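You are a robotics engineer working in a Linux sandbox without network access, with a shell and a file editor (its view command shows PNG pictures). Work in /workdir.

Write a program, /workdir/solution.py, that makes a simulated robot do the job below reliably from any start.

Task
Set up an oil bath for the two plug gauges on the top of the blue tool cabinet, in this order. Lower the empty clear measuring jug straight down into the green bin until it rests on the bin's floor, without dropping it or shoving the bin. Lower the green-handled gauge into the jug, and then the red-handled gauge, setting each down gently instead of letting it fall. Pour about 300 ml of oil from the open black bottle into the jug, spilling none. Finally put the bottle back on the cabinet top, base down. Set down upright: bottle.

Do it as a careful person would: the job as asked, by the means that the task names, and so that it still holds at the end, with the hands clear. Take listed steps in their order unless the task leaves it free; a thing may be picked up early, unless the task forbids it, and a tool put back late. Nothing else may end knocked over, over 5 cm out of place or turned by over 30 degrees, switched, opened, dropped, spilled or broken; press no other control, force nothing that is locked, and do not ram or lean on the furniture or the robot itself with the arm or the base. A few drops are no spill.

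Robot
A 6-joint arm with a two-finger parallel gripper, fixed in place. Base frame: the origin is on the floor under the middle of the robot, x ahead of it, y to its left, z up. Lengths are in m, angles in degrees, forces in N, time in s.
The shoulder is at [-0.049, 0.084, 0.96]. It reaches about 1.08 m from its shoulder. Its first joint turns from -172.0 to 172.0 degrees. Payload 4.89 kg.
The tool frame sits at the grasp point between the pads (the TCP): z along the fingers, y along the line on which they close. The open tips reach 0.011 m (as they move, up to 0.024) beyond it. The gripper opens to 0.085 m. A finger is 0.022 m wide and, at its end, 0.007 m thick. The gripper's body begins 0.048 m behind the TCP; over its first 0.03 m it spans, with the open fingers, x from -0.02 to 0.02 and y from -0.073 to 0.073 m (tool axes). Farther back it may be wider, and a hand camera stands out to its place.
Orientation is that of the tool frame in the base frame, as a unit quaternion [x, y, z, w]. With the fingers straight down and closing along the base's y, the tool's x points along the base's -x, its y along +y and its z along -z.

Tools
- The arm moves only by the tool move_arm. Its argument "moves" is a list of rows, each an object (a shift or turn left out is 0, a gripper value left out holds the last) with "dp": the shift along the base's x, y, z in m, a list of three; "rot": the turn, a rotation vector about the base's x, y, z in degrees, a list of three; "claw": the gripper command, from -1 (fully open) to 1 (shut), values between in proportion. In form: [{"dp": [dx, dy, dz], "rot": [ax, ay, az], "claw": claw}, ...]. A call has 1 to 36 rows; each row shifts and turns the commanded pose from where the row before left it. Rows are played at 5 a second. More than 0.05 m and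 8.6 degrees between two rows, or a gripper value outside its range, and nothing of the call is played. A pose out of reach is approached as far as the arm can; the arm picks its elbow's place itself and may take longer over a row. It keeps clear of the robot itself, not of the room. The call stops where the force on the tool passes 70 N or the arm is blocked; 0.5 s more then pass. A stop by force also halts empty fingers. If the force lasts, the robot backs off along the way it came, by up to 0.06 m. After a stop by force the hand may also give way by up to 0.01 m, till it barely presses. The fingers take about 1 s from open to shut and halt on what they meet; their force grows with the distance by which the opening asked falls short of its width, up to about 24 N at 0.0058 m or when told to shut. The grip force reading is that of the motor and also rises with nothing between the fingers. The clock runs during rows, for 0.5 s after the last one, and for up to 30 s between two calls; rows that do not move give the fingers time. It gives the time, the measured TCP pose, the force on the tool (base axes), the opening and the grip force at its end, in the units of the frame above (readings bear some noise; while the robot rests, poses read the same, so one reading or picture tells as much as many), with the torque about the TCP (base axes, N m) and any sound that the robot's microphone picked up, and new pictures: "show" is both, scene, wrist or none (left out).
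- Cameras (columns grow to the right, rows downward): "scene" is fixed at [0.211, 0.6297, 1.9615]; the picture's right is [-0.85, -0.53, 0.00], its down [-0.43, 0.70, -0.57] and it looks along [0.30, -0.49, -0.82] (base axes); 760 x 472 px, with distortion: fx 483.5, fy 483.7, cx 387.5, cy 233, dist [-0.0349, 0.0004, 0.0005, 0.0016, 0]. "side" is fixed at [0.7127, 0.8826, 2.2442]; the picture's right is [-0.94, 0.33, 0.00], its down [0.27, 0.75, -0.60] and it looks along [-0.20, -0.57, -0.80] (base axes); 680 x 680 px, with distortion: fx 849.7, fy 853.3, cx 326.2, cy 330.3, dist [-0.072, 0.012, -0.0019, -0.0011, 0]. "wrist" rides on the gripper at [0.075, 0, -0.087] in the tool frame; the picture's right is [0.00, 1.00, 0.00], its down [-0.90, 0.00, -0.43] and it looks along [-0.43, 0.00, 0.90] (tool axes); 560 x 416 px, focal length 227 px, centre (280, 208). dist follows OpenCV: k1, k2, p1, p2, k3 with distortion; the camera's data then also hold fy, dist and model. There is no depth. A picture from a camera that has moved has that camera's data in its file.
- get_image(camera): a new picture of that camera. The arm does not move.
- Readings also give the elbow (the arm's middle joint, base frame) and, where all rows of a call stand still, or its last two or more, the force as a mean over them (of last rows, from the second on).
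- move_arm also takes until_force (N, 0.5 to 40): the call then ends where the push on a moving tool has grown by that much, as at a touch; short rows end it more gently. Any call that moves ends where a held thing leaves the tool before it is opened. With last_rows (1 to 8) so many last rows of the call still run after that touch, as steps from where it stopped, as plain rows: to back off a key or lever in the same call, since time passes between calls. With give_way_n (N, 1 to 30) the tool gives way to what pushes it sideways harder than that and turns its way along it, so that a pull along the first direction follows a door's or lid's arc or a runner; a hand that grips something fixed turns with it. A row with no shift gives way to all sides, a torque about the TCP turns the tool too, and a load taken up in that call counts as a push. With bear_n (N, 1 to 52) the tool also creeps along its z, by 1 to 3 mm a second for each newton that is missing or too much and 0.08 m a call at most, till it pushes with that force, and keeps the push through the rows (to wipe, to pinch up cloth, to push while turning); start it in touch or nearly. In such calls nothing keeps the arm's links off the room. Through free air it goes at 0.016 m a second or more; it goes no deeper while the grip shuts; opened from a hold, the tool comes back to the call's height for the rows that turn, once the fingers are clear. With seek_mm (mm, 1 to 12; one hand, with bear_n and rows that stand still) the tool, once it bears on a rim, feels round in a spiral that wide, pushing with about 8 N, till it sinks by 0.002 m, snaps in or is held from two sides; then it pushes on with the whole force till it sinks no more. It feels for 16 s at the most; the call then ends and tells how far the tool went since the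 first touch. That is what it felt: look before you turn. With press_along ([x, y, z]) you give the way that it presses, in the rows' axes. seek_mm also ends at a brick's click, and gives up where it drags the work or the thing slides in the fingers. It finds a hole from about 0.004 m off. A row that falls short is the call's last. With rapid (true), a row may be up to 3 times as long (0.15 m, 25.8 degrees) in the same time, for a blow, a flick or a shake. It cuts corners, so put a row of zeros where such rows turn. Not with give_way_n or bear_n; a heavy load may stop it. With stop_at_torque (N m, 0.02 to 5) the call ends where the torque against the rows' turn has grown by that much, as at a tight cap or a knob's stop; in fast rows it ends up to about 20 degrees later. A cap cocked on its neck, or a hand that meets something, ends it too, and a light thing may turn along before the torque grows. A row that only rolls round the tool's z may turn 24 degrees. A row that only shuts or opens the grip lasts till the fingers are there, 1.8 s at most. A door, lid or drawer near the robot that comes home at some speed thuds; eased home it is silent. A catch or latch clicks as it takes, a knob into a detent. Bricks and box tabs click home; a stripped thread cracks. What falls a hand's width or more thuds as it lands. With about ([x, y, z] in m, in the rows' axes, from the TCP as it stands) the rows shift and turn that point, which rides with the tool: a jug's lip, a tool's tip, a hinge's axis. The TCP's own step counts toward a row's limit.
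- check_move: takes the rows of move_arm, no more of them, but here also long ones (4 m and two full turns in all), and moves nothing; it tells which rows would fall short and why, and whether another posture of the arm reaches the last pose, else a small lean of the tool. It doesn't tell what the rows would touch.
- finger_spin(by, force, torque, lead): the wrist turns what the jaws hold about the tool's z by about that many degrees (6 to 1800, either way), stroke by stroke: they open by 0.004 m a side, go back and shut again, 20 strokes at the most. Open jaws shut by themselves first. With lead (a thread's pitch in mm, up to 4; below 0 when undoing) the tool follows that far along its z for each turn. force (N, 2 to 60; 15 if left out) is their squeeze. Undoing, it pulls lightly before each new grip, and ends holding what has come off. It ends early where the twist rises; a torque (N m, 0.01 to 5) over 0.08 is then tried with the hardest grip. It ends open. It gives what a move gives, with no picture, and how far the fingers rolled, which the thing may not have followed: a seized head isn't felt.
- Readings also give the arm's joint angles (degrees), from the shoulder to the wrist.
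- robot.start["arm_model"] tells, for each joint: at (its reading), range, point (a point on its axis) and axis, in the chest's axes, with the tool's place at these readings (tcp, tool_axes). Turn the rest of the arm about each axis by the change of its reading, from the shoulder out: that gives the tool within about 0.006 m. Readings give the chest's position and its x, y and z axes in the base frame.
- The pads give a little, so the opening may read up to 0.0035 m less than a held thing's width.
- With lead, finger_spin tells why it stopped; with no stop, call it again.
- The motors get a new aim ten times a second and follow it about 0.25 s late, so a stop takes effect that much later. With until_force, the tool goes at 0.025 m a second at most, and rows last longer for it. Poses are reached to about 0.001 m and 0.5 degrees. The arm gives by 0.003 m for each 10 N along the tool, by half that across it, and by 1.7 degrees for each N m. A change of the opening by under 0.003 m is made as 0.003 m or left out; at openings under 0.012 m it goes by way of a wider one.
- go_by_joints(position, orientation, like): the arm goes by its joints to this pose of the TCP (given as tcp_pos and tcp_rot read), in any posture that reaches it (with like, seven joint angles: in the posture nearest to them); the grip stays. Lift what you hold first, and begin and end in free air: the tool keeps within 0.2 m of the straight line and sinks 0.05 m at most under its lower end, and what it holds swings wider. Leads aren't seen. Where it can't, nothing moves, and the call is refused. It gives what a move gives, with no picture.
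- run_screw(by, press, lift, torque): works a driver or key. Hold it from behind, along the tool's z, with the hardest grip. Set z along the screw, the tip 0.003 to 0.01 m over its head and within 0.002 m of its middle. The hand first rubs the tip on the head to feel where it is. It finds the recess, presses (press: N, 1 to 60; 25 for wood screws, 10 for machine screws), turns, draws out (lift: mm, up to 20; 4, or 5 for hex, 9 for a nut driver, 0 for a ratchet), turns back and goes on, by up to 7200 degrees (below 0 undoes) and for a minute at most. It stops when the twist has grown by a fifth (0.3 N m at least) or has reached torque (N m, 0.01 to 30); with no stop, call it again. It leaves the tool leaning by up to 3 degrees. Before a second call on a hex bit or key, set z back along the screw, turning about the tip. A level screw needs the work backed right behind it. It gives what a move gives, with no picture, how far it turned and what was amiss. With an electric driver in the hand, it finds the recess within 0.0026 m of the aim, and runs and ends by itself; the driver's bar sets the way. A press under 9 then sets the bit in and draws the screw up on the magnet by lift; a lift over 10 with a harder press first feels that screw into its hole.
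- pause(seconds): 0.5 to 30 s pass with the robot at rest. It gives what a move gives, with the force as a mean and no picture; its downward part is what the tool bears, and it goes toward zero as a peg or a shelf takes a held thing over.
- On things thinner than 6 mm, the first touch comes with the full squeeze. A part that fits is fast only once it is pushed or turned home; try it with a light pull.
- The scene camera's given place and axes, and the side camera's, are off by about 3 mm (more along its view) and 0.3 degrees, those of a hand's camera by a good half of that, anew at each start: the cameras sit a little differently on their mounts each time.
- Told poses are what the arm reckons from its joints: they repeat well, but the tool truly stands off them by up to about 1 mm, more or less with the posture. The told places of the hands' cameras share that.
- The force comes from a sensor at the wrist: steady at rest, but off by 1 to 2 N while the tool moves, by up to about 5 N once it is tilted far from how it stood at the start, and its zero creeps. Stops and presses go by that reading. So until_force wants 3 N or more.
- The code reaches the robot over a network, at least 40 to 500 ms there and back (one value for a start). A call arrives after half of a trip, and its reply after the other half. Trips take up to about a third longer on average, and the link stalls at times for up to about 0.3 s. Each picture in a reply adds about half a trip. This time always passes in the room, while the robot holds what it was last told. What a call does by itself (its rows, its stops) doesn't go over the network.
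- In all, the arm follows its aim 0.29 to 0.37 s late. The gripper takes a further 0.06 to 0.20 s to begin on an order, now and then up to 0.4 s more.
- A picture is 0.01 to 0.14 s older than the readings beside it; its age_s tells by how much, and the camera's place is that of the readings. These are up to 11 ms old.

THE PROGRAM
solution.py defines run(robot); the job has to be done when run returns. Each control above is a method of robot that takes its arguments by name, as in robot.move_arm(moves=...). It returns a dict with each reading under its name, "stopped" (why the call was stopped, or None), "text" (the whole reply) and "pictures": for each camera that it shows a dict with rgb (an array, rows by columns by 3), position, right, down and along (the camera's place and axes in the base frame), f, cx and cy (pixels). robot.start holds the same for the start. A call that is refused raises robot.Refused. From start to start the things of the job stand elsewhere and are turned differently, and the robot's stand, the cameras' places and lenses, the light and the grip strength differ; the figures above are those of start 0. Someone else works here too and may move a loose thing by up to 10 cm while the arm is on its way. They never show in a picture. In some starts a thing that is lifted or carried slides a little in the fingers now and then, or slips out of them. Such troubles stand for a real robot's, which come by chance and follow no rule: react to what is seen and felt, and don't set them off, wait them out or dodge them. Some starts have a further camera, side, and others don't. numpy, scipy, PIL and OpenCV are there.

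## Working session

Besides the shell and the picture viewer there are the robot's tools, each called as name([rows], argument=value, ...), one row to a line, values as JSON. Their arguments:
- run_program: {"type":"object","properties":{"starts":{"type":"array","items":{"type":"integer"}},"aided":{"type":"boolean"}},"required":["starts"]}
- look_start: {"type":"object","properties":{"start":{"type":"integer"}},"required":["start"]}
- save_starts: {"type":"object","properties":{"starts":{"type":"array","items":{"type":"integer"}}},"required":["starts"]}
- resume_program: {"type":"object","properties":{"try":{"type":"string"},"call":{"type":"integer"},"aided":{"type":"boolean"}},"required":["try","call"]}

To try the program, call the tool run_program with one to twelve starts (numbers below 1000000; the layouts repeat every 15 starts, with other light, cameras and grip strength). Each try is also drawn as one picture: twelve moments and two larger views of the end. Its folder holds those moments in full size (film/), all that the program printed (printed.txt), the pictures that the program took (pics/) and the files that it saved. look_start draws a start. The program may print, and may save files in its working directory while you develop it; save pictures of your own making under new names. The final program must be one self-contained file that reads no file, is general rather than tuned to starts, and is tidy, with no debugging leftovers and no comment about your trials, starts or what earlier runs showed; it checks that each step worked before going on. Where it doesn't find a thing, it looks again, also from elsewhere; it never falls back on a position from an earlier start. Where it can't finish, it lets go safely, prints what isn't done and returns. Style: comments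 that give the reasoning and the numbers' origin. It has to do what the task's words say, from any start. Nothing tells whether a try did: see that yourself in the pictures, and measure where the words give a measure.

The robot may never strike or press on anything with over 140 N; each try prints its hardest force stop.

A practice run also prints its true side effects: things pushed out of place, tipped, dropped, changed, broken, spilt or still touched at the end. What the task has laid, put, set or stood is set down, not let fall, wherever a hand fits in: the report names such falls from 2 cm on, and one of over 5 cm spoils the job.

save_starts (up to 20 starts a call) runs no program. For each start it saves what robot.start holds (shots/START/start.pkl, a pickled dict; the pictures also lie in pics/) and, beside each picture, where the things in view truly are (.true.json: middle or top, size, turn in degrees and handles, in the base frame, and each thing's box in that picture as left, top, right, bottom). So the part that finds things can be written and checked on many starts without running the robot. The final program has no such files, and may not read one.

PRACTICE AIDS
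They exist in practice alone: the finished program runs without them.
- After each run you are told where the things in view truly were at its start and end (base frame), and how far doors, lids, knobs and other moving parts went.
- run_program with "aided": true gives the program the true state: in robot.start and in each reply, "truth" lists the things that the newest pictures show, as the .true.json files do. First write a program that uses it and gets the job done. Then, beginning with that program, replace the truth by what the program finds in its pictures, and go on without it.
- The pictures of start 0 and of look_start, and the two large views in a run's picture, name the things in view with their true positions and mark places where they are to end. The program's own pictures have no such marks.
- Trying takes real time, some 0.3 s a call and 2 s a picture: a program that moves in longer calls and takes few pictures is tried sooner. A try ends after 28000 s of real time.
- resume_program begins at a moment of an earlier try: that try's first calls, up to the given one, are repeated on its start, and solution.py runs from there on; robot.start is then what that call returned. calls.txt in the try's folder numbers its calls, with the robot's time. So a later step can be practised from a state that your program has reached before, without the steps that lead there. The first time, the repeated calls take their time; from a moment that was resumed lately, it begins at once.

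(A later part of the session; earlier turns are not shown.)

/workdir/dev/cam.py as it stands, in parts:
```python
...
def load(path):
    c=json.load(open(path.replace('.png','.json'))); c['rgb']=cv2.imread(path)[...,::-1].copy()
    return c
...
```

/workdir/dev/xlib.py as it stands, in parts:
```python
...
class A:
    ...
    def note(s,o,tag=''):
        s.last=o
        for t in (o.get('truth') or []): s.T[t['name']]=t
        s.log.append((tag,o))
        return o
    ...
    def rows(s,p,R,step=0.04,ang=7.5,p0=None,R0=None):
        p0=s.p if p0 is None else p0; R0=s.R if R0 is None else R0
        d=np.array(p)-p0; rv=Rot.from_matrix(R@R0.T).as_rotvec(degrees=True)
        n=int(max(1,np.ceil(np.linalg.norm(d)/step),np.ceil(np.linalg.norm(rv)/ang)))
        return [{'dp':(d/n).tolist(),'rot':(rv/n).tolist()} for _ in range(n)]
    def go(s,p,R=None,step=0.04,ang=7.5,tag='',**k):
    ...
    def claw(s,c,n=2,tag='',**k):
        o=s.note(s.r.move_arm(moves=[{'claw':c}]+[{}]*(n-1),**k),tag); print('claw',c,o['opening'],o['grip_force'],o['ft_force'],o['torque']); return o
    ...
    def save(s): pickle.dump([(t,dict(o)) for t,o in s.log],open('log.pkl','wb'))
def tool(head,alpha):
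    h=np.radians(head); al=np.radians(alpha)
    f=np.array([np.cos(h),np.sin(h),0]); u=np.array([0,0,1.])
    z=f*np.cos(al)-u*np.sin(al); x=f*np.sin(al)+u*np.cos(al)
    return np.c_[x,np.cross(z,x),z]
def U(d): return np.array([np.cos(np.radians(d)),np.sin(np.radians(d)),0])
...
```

View /workdir/dev/m.png

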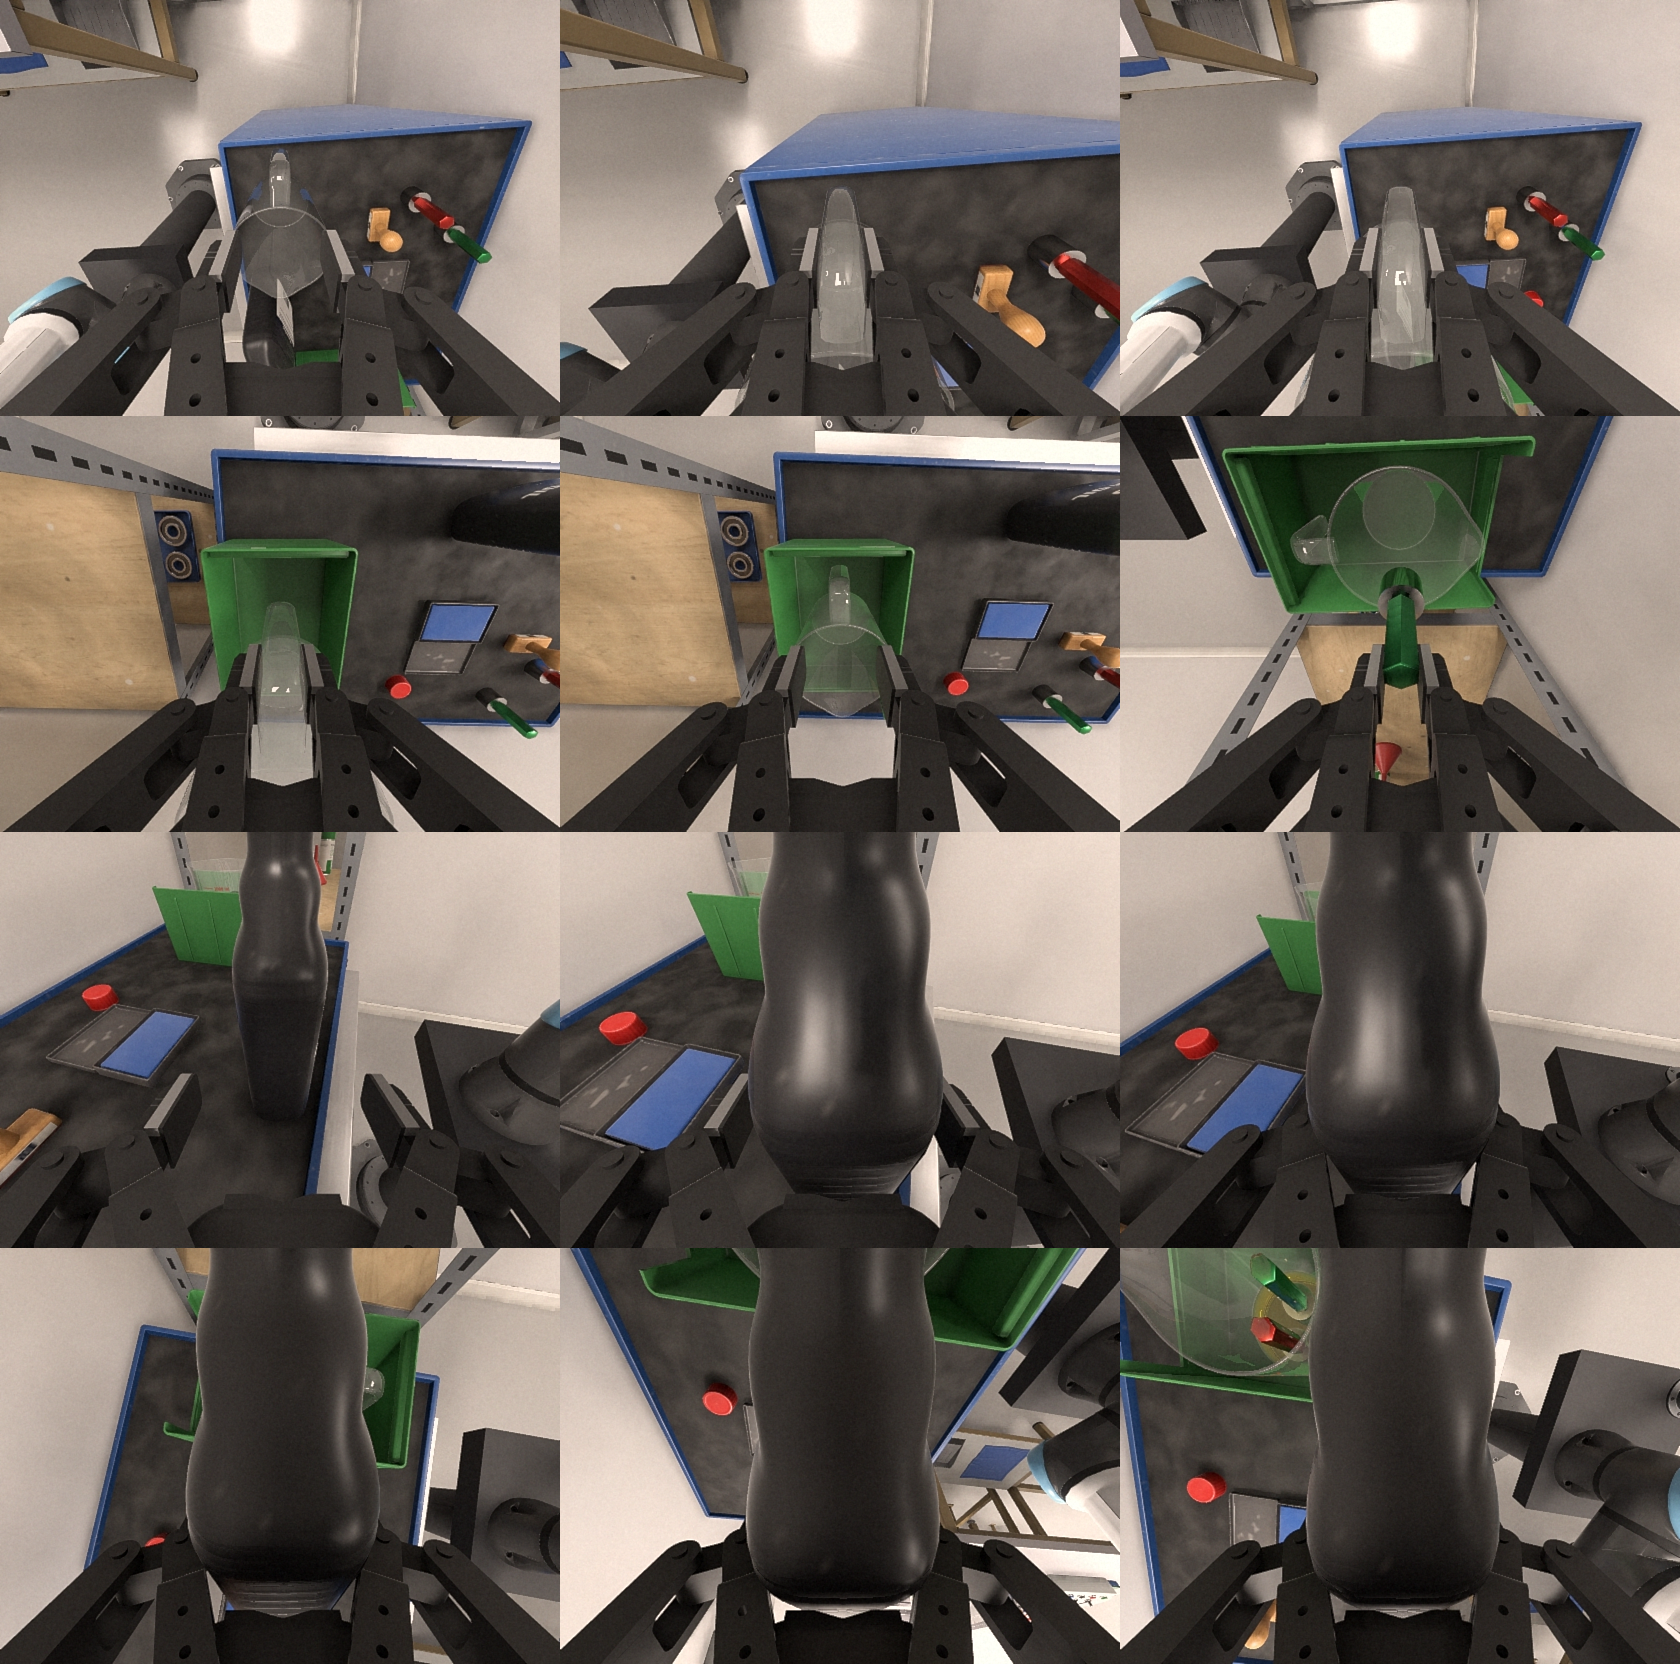

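```bash
cd /workdir && cp -r src dev/src_v1 && cat > src/10_head.py <<'E'
"""Set up an oil bath: jug into the bin, two gauges into the jug, 300 ml of oil, bottle back.

Things are found by fitting their outlines to the pictures, and looked at again just before the
hand gets to them.  Each move is tried on a sphere model of the arm first, each set-down ends at
a felt touch, and the oil is weighed out with the wrist's force sensor.

Units are m, degrees, N and s.  A "pose" is a 4 by 4 matrix in the base frame; a thing's own
origin is the middle of its underside.
"""
from dataclasses import dataclass, field

import cv2
import numpy as np
from scipy.spatial.transform import Rotation

# Sizes of the furniture and the things, measured in calibrated pictures of them.
TOP = 0.96                     # the mat on the cabinet, above the floor
MAT = (0.218, 0.328)           # its half depth and half width, inside the blue lip
WALL = 0.235                   # from the mat's middle to the wall behind it
SHELF = 0.435                  # from the mat's middle to the shelving on its right
BIN = (0.1175, 0.075, 0.125)   # half length, half width, height; its x points to the low front
FLOOR = 0.004                  # thickness of the bin's floor, and of the jug's
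JUG_R, JUG_H = 0.0585, 0.145   # the jug's rim; its x points to the handle
JUG_FOOT_R, SPOUT_R, HANDLE_R = 0.047, 0.073, 0.101
GAUGE_H, GAUGE_R = 0.097, 0.0098  # the six-sided handle: between its flats and its corners
PLUG_H, PLUG_R = 0.028, 0.017
BOTTLE_H, NECK_R = 0.210, 0.016  # its x lies along the wide side
# Cross sections of the bottle: height, half width, half thickness, power of the superellipse.
BOTTLE = np.array([(0.004, 0.0575, 0.028, 5), (0.14, 0.0585, 0.029, 5), (0.15, 0.056, 0.028, 4.8),
                   (0.16, 0.051, 0.027, 4.5), (0.18, 0.031, 0.021, 3), (0.193, NECK_R, NECK_R, 2)])

UP = np.array([0.0, 0.0, 1.0])


class Trouble(Exception):
    """A step cannot be finished."""


# ---------------------------------------------------------------- geometry

def unit(yaw):
    """Level unit vector, or an array of them."""
    yaw = np.radians(yaw)
    return np.stack([np.cos(yaw), np.sin(yaw), np.zeros_like(yaw)], -1)


def bearing(v):
    return np.degrees(np.arctan2(v[..., 1], v[..., 0]))


def wrap(angle):
    return (angle + 180) % 360 - 180


def upright(position, yaw):
    pose = np.eye(4)
    pose[:3] = np.array([unit(yaw), unit(yaw + 90), UP, position]).T
    return pose


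def origin(pose):
    return pose[..., :3, 3]


def yaw_of(pose):
    return bearing(pose[:3, 0])


def place(pose, local):
    """Points given in a pose's own frame, in the base frame."""
    return np.asarray(local, float) @ pose[:3, :3].T + origin(pose)


def local_to(pose, points):
    return (np.asarray(points, float) - origin(pose)) @ pose[:3, :3]


def shifted(pose, shift):
    pose = pose.copy()
    pose[:3, 3] += shift
    return pose


def turned(pose, axis, angle, pivot):
    turn = np.eye(4)
    turn[:3, :3] = Rotation.from_rotvec(np.radians(angle) * axis).as_matrix()
    return shifted(turn @ shifted(pose, -pivot), pivot)


def apart(a, b):
    """Level distance between two poses."""
    return float(np.hypot(*(origin(a) - origin(b))[:2]))


def ring(a, b, z, count=24, power=2.0):
    """A level superellipse, anticlockwise: an ellipse at power 2, boxier above."""
    t = np.arange(count) * 2 * np.pi / count
    c, s = np.cos(t), np.sin(t)
    return np.stack([a * np.sign(c) * abs(c) ** (2 / power),
                     b * np.sign(s) * abs(s) ** (2 / power), np.full(count, z)], 1)

E
cat > dev/fitb.py <<'E'
import sys; sys.path.insert(0,'dev')
import pickle,numpy as np,cv2
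from scipy.spatial.transform import Rotation
for r in ('005_start1','006_start1'):
    L=pickle.load(open(f'runs/{r}/log.pkl','rb'))
    for i,(t,o) in enumerate(L):
        b=[x for x in (o.get('truth') or []) if 'bottle' in x['name']]
        if o.get('pictures'): print(r,i,t,list(o['pictures']),[(x['centre'],x['yaw'],x['tilt']) for x in b],L[i-1][1].get('tcp_pos'))
E
python dev/fitb.py
```

```text
005_start1 0  ['scene'] [([0.446, 0.16, 1.071], -75.0, 0)] None
005_start1 5  ['wrist'] [([0.446, 0.16, 1.071], -75.0, 0)] [0.4195, 0.2557, 1.0756]
005_start1 8  ['wrist'] [([0.446, 0.16, 1.071], -75.0, 0)] [0.4415, 0.1796, 1.0648]
005_start1 11  ['scene'] [([0.447, 0.16, 1.072], -75.0, 0)] [0.4413, 0.1795, 1.0648]
005_start1 14  ['scene'] [([0.446, 0.16, 1.102], -75.0, 0)] [0.4409, 0.18, 1.0951]
005_start1 15  ['wrist'] [([0.446, 0.16, 1.102], -75.0, 0)] None
005_start1 78  ['scene'] [([0.446, 0.159, 1.192], -75.0, 0)] [0.4406, 0.1789, 1.1853]
006_start1 0  ['scene'] [([0.446, 0.159, 1.192], -75.0, 0)] None
006_start1 4  ['scene'] [([0.6, -0.033, 1.181], -79.0, 40)] [0.5958, -0.0136, 1.1893]
006_start1 5  ['wrist'] [([0.6, -0.033, 1.181], -79.0, 40)] None
006_start1 151  ['scene'] [([0.595, -0.011, 1.173], -78.0, 83)] [0.5938, -0.0047, 1.1929]
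006_start1 152  ['wrist'] [([0.595, -0.011, 1.173], -78.0, 83)] None
006_start1 153  ['side'] [([0.595, -0.011, 1.173], -78.0, 83)] None
006_start1 157  ['wrist'] [([0.488, -0.034, 1.162], -80.0, 52)] [0.4853, -0.0191, 1.1763]
006_start1 158  ['scene'] [([0.488, -0.034, 1.162], -80.0, 52)] None
006_start1 159  ['scene'] [([0.488, -0.034, 1.162], -80.0, 52)] None
```

```bash
cd /workdir && cat > src/20_vision.py <<'E'

# ---------------------------------------------------------------- pictures

class View:
    """One picture with its camera.  `blocking` are convex bodies that hide what lies behind."""

    def __init__(self, picture, blocking=()):
        self.eye = np.array(picture['position'], float)
        self.axes = np.array([picture[k] for k in ('right', 'down', 'along')], float)
        self.f = np.array([picture['f'], picture.get('fy', picture['f'])], np.float32)
        self.centre = np.array([picture['cx'], picture['cy']], np.float32) - 0.5
        self.dist = [float(k) for k in picture.get('dist', ())]
        rgb = picture['rgb'].astype(np.float32)
        # Walls, floor and mat are grey, so the median pixel's tint is the colour cast.
        tints = ((rgb + 5) / (rgb.mean(2, keepdims=True) + 5))[::4, ::4].reshape(-1, 3)
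        r, g, b = cv2.split(rgb / np.median(tints, 0))
        colours = {'green': g - np.maximum(r, b), 'red': r - 2 * np.maximum(g, b) + np.minimum(g, b),
                   'blue': b - r, 'wood': np.minimum(r - g, g - b)}
        self.maps = {name: np.maximum(values, 0) for name, values in colours.items()}
        # The logarithm makes dark-on-dark edges count; the offset keeps the grain down.
        self.maps['light'] = np.log((r + g + b) / 3 + 15)
        self.blurred = {}
        self.open = np.ones(r.shape, np.float32)
        for body in blocking:
            self.hide(body)

    def hide(self, body):
        body = body[(body - self.eye) @ self.axes[2] > 0.01]
        if len(body) > 2:
            hull = cv2.convexHull(self.project(body).clip(-3000, 3000).astype(np.int32))
            cv2.fillConvexPoly(self.open, hull, 0)

    def project(self, points):
        c = (points - self.eye).astype(np.float32) @ self.axes.T.astype(np.float32)
        xy = c[..., :2] / np.maximum(c[..., 2:], 0.005)
        if self.dist:
            k1, k2, p1, p2, k3 = self.dist
            xy = xy.clip(-1.3, 1.3)  # the lens polynomial folds back far outside the picture
            x, y = xy[..., 0], xy[..., 1]
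            rr = x * x + y * y
            gain = 1 + rr * (k1 + rr * (k2 + rr * k3))
            xy = np.stack([x * gain + 2 * p1 * x * y + p2 * (rr + 2 * x * x),
                           y * gain + 2 * p2 * x * y + p1 * (rr + 2 * y * y)], -1)
        return xy * self.f + self.centre

    def pixels_per_m(self, point):
        return float(self.f[0]) / max((point - self.eye) @ self.axes[2], 0.05)

    def sample(self, name, blur, pixels):
        if (name, blur) not in self.blurred:
            self.blurred[name, blur] = cv2.GaussianBlur(self.maps[name], (0, 0), blur)
        return cv2.remap(self.blurred[name, blur], pixels, None, cv2.INTER_LINEAR,
                         borderMode=cv2.BORDER_REPLICATE)

    def shows(self, pixels):
        return cv2.remap(self.open, pixels, None, cv2.INTER_NEAREST)


def trace(view, corners, count, closed=True):
    """Evenly spread points on a line through corners, and its normals in the picture.

    The normals point outward where the line runs anticlockwise as the camera sees it.
    """
    if closed:
        corners = np.vstack([corners, corners[:1]])
    steps = np.diff(view.project(corners), axis=0)
    lengths = np.hypot(*steps.T) + 1e-6
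    ends = np.cumsum(lengths)
    at = (np.arange(count) + 0.5) / count * ends[-1]
    i = np.searchsorted(ends, at)
    part = ((ends[i] - at) / lengths[i])[:, None]
    normals = steps[i, ::-1] / lengths[i, None] * (-1, 1)
    return corners[i] * part + corners[i + 1] * (1 - part), normals.astype(np.float32)


def silhouette(view, body, count):
    order = cv2.convexHull(view.project(body), clockwise=True, returnPoints=False)[:, 0]
    return trace(view, body[order], count)


# A model gives a thing's lines in a view as (points, normals, map, kind, contrast), where kind
# is "inside" (the map is higher within), "ridge" (a thin bright line) or "any".  contrast is the
# step in that map that counts as half a match.

def cabinet_lines(view, pose):
    a, b = MAT
    corners = [(a, b, 0.005), (a, -b, 0.005), (-a, -b, 0.005), (-a, b, 0.005)]
    return [(*trace(view, place(pose, corners), 160), 'blue', 'inside', 15)]


def bin_lines(view, pose):
    a, b, h = BIN
    # The walls lean out by 4 mm.  The front one is cut down to 0.075 between two posts.
    body = [(x * (a - d), y * (b - d), z) for x in (1, -1) for y in (1, -1)
            for z, d in ((0.0, 0.004), (h, 0.0))]
    notch = [(a, y * (b - 0.012), z) for y, z in ((-1, h), (-1, 0.075), (1, 0.075), (1, h))]
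    points, normals = silhouette(view, place(pose, body), 120)
    p = local_to(pose, points)
    gap = (p[:, 0] > a - 0.001) & (abs(p[:, 1]) < b - 0.012) & (p[:, 2] > h - 0.001)
    lines = [(points[~gap], normals[~gap], 'green', 'inside', 15)]
    if gap.any():
        cut, across = trace(view, place(pose, notch), int(gap.sum()), closed=False)
        outward = np.sign(across[len(across) // 2] @ normals[gap][0])
        lines.append((cut, across * outward, 'green', 'inside', 15))
    rim = [(x * (a - 0.0015), y * (b - 0.0015), h) for x, y in ((1, 1), (-1, 1), (-1, -1), (1, -1))]
    return lines + [(*trace(view, place(pose, rim), 60, closed=False), 'light', 'ridge', 0.06)]


def jug_rim():
    """The rim is round but for the spout, which rises out of it over 45 degrees either side."""
    t = np.arange(0.0, 360.0, 5.0)
    spout = np.interp(abs(t - 180), (0, 5, 10, 20, 30, 45), (1, 0.9, 0.68, 0.3, 0.09, 0))
    return unit(t) * (JUG_R + (SPOUT_R - JUG_R) * spout)[:, None] + JUG_H * UP


JUG_RIM, JUG_FOOT = jug_rim(), ring(JUG_FOOT_R, JUG_FOOT_R, 0.003)
JUG_HANDLE = np.array([(0.062, -0.0105, 0.13), (0.096, -0.0105, 0.125),
                       (0.096, 0.0105, 0.125), (0.062, 0.0105, 0.13)])


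def jug_lines(view, pose):
    return [(*trace(view, place(pose, JUG_RIM), 100), 'light', 'ridge', 0.06),
            (*trace(view, place(pose, JUG_FOOT), 40), 'light', 'inside', 0.1),
            (*trace(view, place(pose, JUG_HANDLE), 24, closed=False), 'light', 'inside', 0.1)]


BOTTLE_BODY = np.vstack([ring(a, b, z, 24, power) for z, a, b, power in BOTTLE])
BOTTLE_MOUTH = ring(NECK_R, NECK_R, BOTTLE_H)


def bottle_lines(view, pose):
    return [(*silhouette(view, place(pose, BOTTLE_BODY), 90), 'light', 'any', 0.15),
            (*trace(view, place(pose, BOTTLE_MOUTH), 24), 'light', 'any', 0.15)]


GAUGE_HANDLE = np.vstack([ring(GAUGE_R, GAUGE_R, z, 12) for z in (PLUG_H, GAUGE_H)])
PLUG_TOP = ring(PLUG_R, PLUG_R, PLUG_H)


def gauge_model(colour):
    """The coloured handle on its bright steel plug."""
    def lines(view, pose):
        return [(*silhouette(view, place(pose, GAUGE_HANDLE), 48), colour, 'inside', 20),
                (*trace(view, place(pose, PLUG_TOP), 24), 'light', 'inside', 0.3)]
    return lines


STAMP_KNOB = np.vstack([ring(0.015 * np.cos(t), 0.015 * np.cos(t), 0.063 + 0.015 * np.sin(t), 10)
                        for t in np.linspace(-1.3, 1.3, 6)])


def stamp_lines(view, pose):
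    """The wooden knob of the rubber stamp, the only tall piece of the clutter."""
    return [(*silhouette(view, place(pose, STAMP_KNOB), 24), 'wood', 'inside', 10)]


def match(model, views, pose, shifts, step):
    """How well the views show the model at pose + each of shifts: (summed match, points seen).

    A point's match lies between -1 and 1.  `step`, the spacing of the shifts, sets how far from
    a line the picture is sampled.
    """
    total, seen = np.zeros(len(shifts)), np.zeros(len(shifts))
    for view in views:
        step_px = step * view.pixels_per_m(place(pose, (0, 0, 0.1)))
        blur = max(0.7, round(0.6 * step_px) / 2)
        for points, normals, name, kind, contrast in model(view, pose):
            reach = normals * np.float32(max(1.7 if kind == 'ridge' else 1.3, 0.7 * step_px))
            pixels = view.project(points + shifts[:, None])
            inner, outer = (view.sample(name, blur, p) for p in (pixels - reach, pixels + reach))
            rise = inner - outer
            if kind != 'inside':
                crest = view.sample(name, blur, pixels) - (inner + outer) / 2
                rise = (np.maximum(crest - abs(rise) / 4, 0) if kind == 'ridge'
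                        else np.maximum(abs(rise), 2 * abs(crest)))
            shown = view.shows(pixels)
            total += (shown * rise / (abs(rise) + contrast)).sum(1)
            seen += shown.sum(1)
    return total, seen


@dataclass(order=True)
class Fit:
    total: float
    seen: float
    pose: np.ndarray = field(compare=False)
    quality: float = field(compare=False, default=0.0)


def best_near(model, views, pose, angles, step, count, axis=UP):
    """The best fit among turns about `axis` and a count by count grid of shifts across it."""
    k = (np.arange(count) - (count - 1) / 2) * step
    first = pose[:3, 0] - axis * (axis @ pose[:3, 0])
    shifts = (k[:, None, None] * first + k[:, None] * np.cross(axis, first)).reshape(-1, 3)
    fits = []
    for angle in angles:
        trial = turned(pose, axis, angle, place(pose, (0, 0, 0.1))) if angle else pose
        total, seen = match(model, views, trial, shifts, step)
        i = int(total.argmax())
        fits.append(Fit(total[i], seen[i], shifted(trial, shifts[i])))
    return max(fits)


def refine(model, views, pose, step, turn, axis=UP):
    """Climb to the best fit with ever finer steps.  Its quality is the mean match."""
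    while True:
        for _ in range(4):
            fit = best_near(model, views, pose, (0, -turn, turn) if turn else (0,), step, 5, axis)
            settled = np.allclose(fit.pose[:3, :3], pose[:3, :3]) and apart(fit.pose, pose) < 1.5 * step
            pose = fit.pose
            if settled:
                break
        if step < 0.0006:
            # What is mostly hidden must not pass on the strength of a few points.
            in_one_view = sum(len(line[0]) for line in model(views[0], pose))
            fit.quality = fit.total / max(fit.seen, 0.6 * in_one_view)
            return fit
        step, turn = step / 2, turn / 2


CELL = 0.06


def search(kind, views, cells):
    """Best fit of an upright thing within the CELL-wide squares around the poses `cells`."""
    model, step = kind.model, kind.step
    rough = sorted((best_near(model, views, cell, kind.rough_yaws, step, int(np.ceil(CELL / step)))
                    for cell in cells), reverse=True)
    finer = sorted((best_near(model, views, fit.pose, kind.yaws, step / 2, 7) for fit in rough[:5]),
                   reverse=True)
    fits = [refine(model, views, fit.pose, step / 2, kind.turn) for fit in finer[:2]]
    if kind.turn:
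        # The spout, or the bin's low front, is a small part of the outline and only tells once
        # the rest fits: so all yaws are tried once more.
        again = best_near(model, views, max(fits).pose, np.arange(0, 360, 4), 0.001, 3)
        fits.append(refine(model, views, again.pose, 0.001, 2))
        fits.append(refine(model, views, turned(fits[-1].pose, UP, 180, origin(again.pose)), step, 0))
    return max(fits)


def cells_near(pose, along, across):
    return [shifted(pose, pose[:3, :3] @ (x * CELL, y * CELL, 0))
            for x in range(-along, along + 1) for y in range(-across, across + 1)]


def find_cabinet(views):
    """The dark mat inside its blue lip, sought in a map of the room at the height of the mat."""
    step, count = 0.008, 301
    k = (np.arange(count) - count // 2) * step
    plane = np.stack([*np.meshgrid(k, k), np.full((count, count), TOP + 0.005)], -1)
    blue, dark = np.zeros((2, count, count), np.float32)
    for view in views:
        pixels = view.project(plane)
        shown, light = view.shows(pixels), np.exp(view.sample('light', 1.0, pixels))
        is_blue = (view.sample('blue', 1.0, pixels) / light / 0.4).clip(0, 1)
        blue += shown * is_blue
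        dark += shown * (1 - is_blue) * ((130 - light) / 40).clip(-1, 1)
    near = plane[count // 2 - 55:count // 2 + 56, count // 2 - 55:count // 2 + 56]
    found = []
    for yaw in range(0, 180, 3):
        edge = (abs(local_to(upright(TOP * UP, yaw), near))[..., :2] - MAT).max(-1)
        lip, border, mat = (edge > -0.004) & (edge < 0.016), (edge > -0.03) & (edge < -0.008), edge < 0
        score = (cv2.filter2D(blue, -1, lip / lip.sum() - border / border.sum())
                 + cv2.filter2D(dark, -1, mat / mat.sum()))
        row, column = np.unravel_index(score.argmax(), score.shape)
        found.append((score.max(), k[column], k[row], yaw))
    _, x, y, yaw = max(found)
    # The cabinet faces the robot: its x is made to point away from it, to the wall.
    yaw += 0 if unit(yaw) @ (x, y, 0) > 0 else 180
    return refine(cabinet_lines, views, upright((x, y, TOP), yaw), step, 1.5)

E
cat > dev/common.py <<'E'
import sys,os,pickle,json,glob,time,numpy as np,cv2
sys.path.insert(0,'/workdir/dev')
for f in sorted(glob.glob('/workdir/src/*.py')): exec(compile(open(f).read(),f,'exec'))
def truth_spots(things):
    S={}
    for t in things:
        n=t['name']; c=t.get('centre') or t.get('top'); y=t.get('yaw',0); z=t.get('foot_top_z',[TOP])[0]
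        if n=='measuring jug': p=np.array(c)-0.015*unit(y); S['jug']=upright((p[0],p[1],z),y)
        for nm,k,dy in (('parts bin','bin',-90),('motor oil bottle','bottle',0),('green plug gauge','green',0),('red plug gauge','red',0),('tool cabinet top','cabinet',90),('rubber stamp','stamp',0),('ink pad','pad',0),('lid','lid',0)):
            if n==nm: S[k]=upright((c[0],c[1],z),y+dy)
    return S
def shot_truth(s):
    S={}
    for f in glob.glob(f'/workdir/shots/{s}/pics/*.true.json'): S.update(truth_spots(json.load(open(f))['things']))
    return S
PER={'jug':360,'bin':360,'bottle':180,'green':1,'red':1,'cabinet':360,'stamp':1}
def err(k,p,t):
    d=(origin(p)-origin(t))*1e3; P=PER[k]
    return '%s(%+.1f %+.1f %+.1f)'%(k[:3],d[0],d[1],(yaw_of(p)-yaw_of(t)+P/2)%P-P/2)
def overlay(pic,view,items,sc=2):
    im=cv2.resize(pic['rgb'],None,fx=sc,fy=sc,interpolation=cv2.INTER_CUBIC); im=(255*(im/255.)**0.7).astype(np.uint8)
    for model,sp in items:
        for pts,n,*_ in model(view,sp):
            for p,nn in zip(view.project(pts),n):
                q=((p+.5)*sc-.5).clip(-9999,9999); cv2.line(im,tuple(map(int,np.round(q))),tuple(map(int,np.round(q+nn*2))),(255,0,255),1)
    return im
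def tcp_pose(o):
    P=np.eye(4); P[:3,:3]=Rotation.from_quat(o['tcp_rot']).as_matrix(); P[:3,3]=o['tcp_pos']; return P
E
cat > dev/fitb.py <<'E'
from common import *
A=pickle.load(open('runs/005_start1/log.pkl','rb')); B=pickle.load(open('runs/006_start1/log.pkl','rb'))
def bp(c,yaw,tilt):
    P=upright((0,0,0),yaw); P=turned(P,unit(yaw+90),tilt,np.zeros(3)); P[:3,3]=np.array(c)-P[:3,2]*0.1113; return P
items=[(A[5][1],bp((.446,.16,1.0713),-75,0)),(A[8][1],bp((.446,.16,1.0713),-75,0)),(A[15][1],bp((.446,.16,1.102),-75,0)),(B[5][1],bp((.6,-.033,1.181),-80,40)),(B[152][1],bp((.595,-.011,1.173),-80,83)),(B[157][1],bp((.488,-.034,1.162),-80,52))]
ims=[]
for o,P in items:
    pic=o['pictures']['wrist']; v=View(pic)
    im=overlay(pic,v,[])
    for z,a,b,pw in list(BOTTLE)+[(0.21,.016,.016,2)]:
        q=(v.project(place(P,ring(a,b,z,96,pw)))+.5)*2-.5
        cv2.polylines(im,[q.clip(-9999,9999).astype(np.int32)],True,(255,0,255),1)
    ims.append(im[:,280:840])
cv2.imwrite('dev/m.png',np.vstack([np.hstack(ims[:3]),np.hstack(ims[3:])])[...,::-1])
E
python dev/fitb.py
```

```text
(no output)
```

View /workdir/dev/m.png

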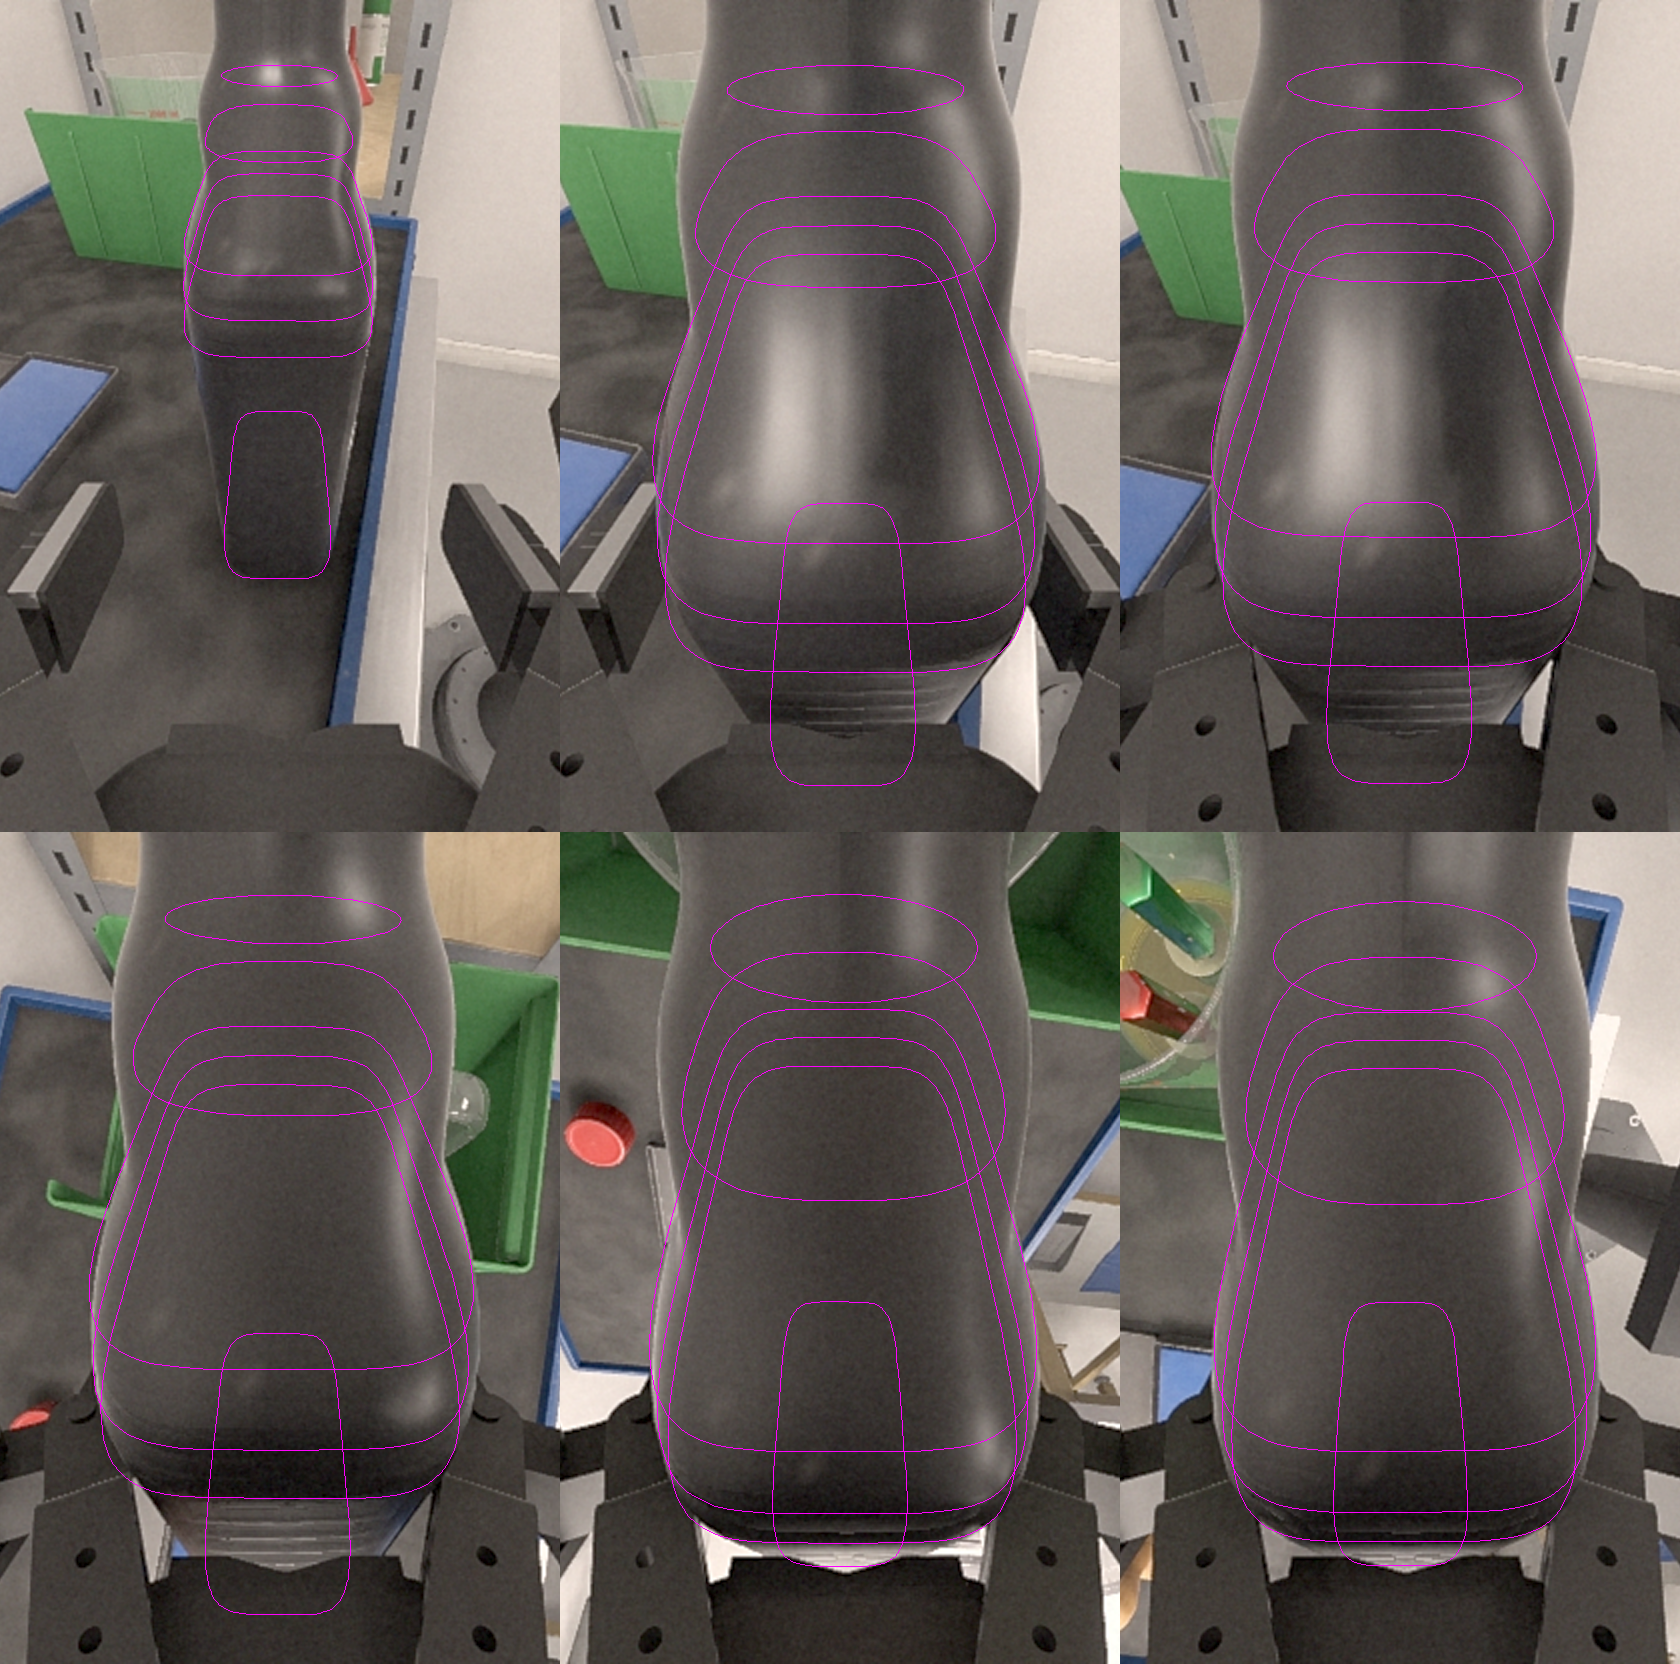

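```bash
cd /workdir && cat > dev/x7.py <<'E'
def run(robot):
    a=A(robot); T=a.T
    bc=np.array([0.446,0.16,0.96])
    a.go([0.6,0.25,1.3],tool(195,90)); a.claw(-1,1)
    def shot(hd,al,d,z):
        R=tool(hd,al); p=bc-d*U(hd)+z*Z-R@np.array([0.075,0,-0.087])
        a.note(robot.move_arm(moves=a.rows(p,R)+[{}],show='wrist'),'b'); print(np.round((a.p-p)*1000),a.last['stopped'])
    shot(195,50,0.15,0.30); shot(195,25,0.14,0.22); shot(215,15,0.17,0.2); shot(240,10,0.19,0.19); shot(262,10,0.2,0.19); shot(285,10,0.2,0.19); shot(285,20,0.13,0.24)
    a.save()
E
cat dev/xlib.py dev/x7.py > solution.py
```

```text
(no output)
```

resume_program(try="004_start1", call=71, aided=true)

```text
start 1: the program ran to its end; ended at 148 s after 9 calls; force stops 0; side effects: none; picture: runs/010_start1/film.png
truly, at the start (base frame, m): measuring jug middle [0.476, 0.366, 1.032], turned 86.0 degrees; parts bin middle [0.603, -0.13, 1.022], turned 92.0 degrees; green plug gauge middle [0.767, 0.285, 1.008], turned 37.0 degrees; red plug gauge middle [0.697, 0.349, 1.008], turned 76.0 degrees; motor oil bottle middle [0.446, 0.16, 1.071], turned -75.0 degrees; tool cabinet top top [0.618, 0.12, 0.96], turned -90.0 degrees
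truly, at the end (base frame, m): measuring jug middle [0.601, -0.128, 1.036], turned -176.0 degrees; parts bin middle [0.603, -0.13, 1.022], turned 92.0 degrees; green plug gauge middle [0.617, -0.149, 1.016], turned -59.0 degrees; red plug gauge middle [0.616, -0.106, 1.016], turned 166.0 degrees; motor oil bottle middle [0.442, 0.18, 1.071], turned -69.0 degrees; tool cabinet top top [0.618, 0.12, 0.96], turned -90.0 degrees; ink pad middle [0.645, 0.16, 0.968], turned -90.0 degrees; rubber stamp middle [0.645, 0.3, 0.999], turned -90.0 degrees; top tool cabinet drawer middle [0.516, 0.12, 0.863], slid to 0.0 (shut 0.0, open 0.375); lid middle [0.745, 0.1, 0.971], turned -90.0 degrees; second tool cabinet drawer middle [0.516, 0.12, 0.755], slid to 0.0 (shut 0.0, open 0.375)
truly, parts that move: top tool cabinet drawer slides from 0 (shut) to 375 (open) mm: 0 at the start, 0 to 0 on the way, 0 at the end; second tool cabinet drawer slides from 0 (shut) to 375 (open) mm: 0 at the start, 0 to 0 on the way, 0 at the end; third tool cabinet drawer slides from 0 (shut) to 375 (open) mm: 0 at the start, 0 to 0 on the way, 0 at the end
 t 133.2 err mm [ 0.  -0.7 -0.3] deg [-0.1 -0.4  0.2] q [11.8, 17.5, 0.0, 45.8, 63.6, 90.1, -3.4] F [0.0, 0.5, -0.6]
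claw -1 0.0851 0.1 [-0.5, 0.1, -0.4] [-0.01, -0.09, -0.01]
[-0.  0.  0.] None
[ 0. -0.  0.] None
[0. 0. 1.] None
[-0.  0. -0.] None
[ 1. -0. -2.] None
[-0.  0. -0.] None
[ 0. -0.  0.] None
```

```bash
cd /workdir && cat > dev/fitb.py <<'E'
from common import *
L=[o for t,o in pickle.load(open('runs/010_start1/log.pkl','rb')) if t=='b']
ims=[]
for o in L:
    b=[x for x in o['truth'] if 'bottle' in x['name']][0]; print(b['centre'],b['yaw'],o['tcp_pos'],o['ft_force'],o['time_s'])
    P=truth_spots(o['truth'])['bottle']
    pic=o['pictures']['wrist']; v=View(pic)
    im=overlay(pic,v,[])
    for z,a,b,pw in list(BOTTLE)+[(0.21,.016,.016,2),(0.223,.0195,.0195,2)]:
        q=(v.project(place(P,ring(a,b,z,96,pw)))+.5)*2-.5
        cv2.polylines(im,[q.clip(-9999,9999).astype(np.int32)],True,(255,0,255),1)
    ims.append(im[:640,320:800])
ims.append(ims[0]*0)
cv2.imwrite('dev/m.png',np.vstack([np.hstack(ims[:4]),np.hstack(ims[4:])])[...,::-1])
E
python dev/fitb.py
```

```text
[0.446, 0.16, 1.071] -75.0 [0.5921, 0.1995, 1.1453] [-1.0, -1.1, 1.2] 137.6
[0.446, 0.16, 1.071] -75.0 [0.5358, 0.1839, 1.0755] [-1.1, -2.5, 0.0] 139.4
[0.446, 0.162, 1.072] -74.0 [0.5324, 0.2205, 1.0658] [-0.2, -5.1, 0.4] 141.0
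[0.414, 0.21, 1.078] -71.0 [0.5042, 0.2618, 1.0609] [-0.2, -6.0, 0.5] 142.8
[0.442, 0.18, 1.071] -69.0 [0.4643, 0.286, 1.0593] [-0.8, -5.9, 0.8] 144.4
[0.442, 0.18, 1.071] -69.0 [0.4126, 0.2833, 1.061] [-1.2, -6.9, 1.6] 146.2
[0.442, 0.18, 1.071] -69.0 [0.427, 0.2312, 1.0999] [-0.7, -5.6, 1.3] 147.6
```

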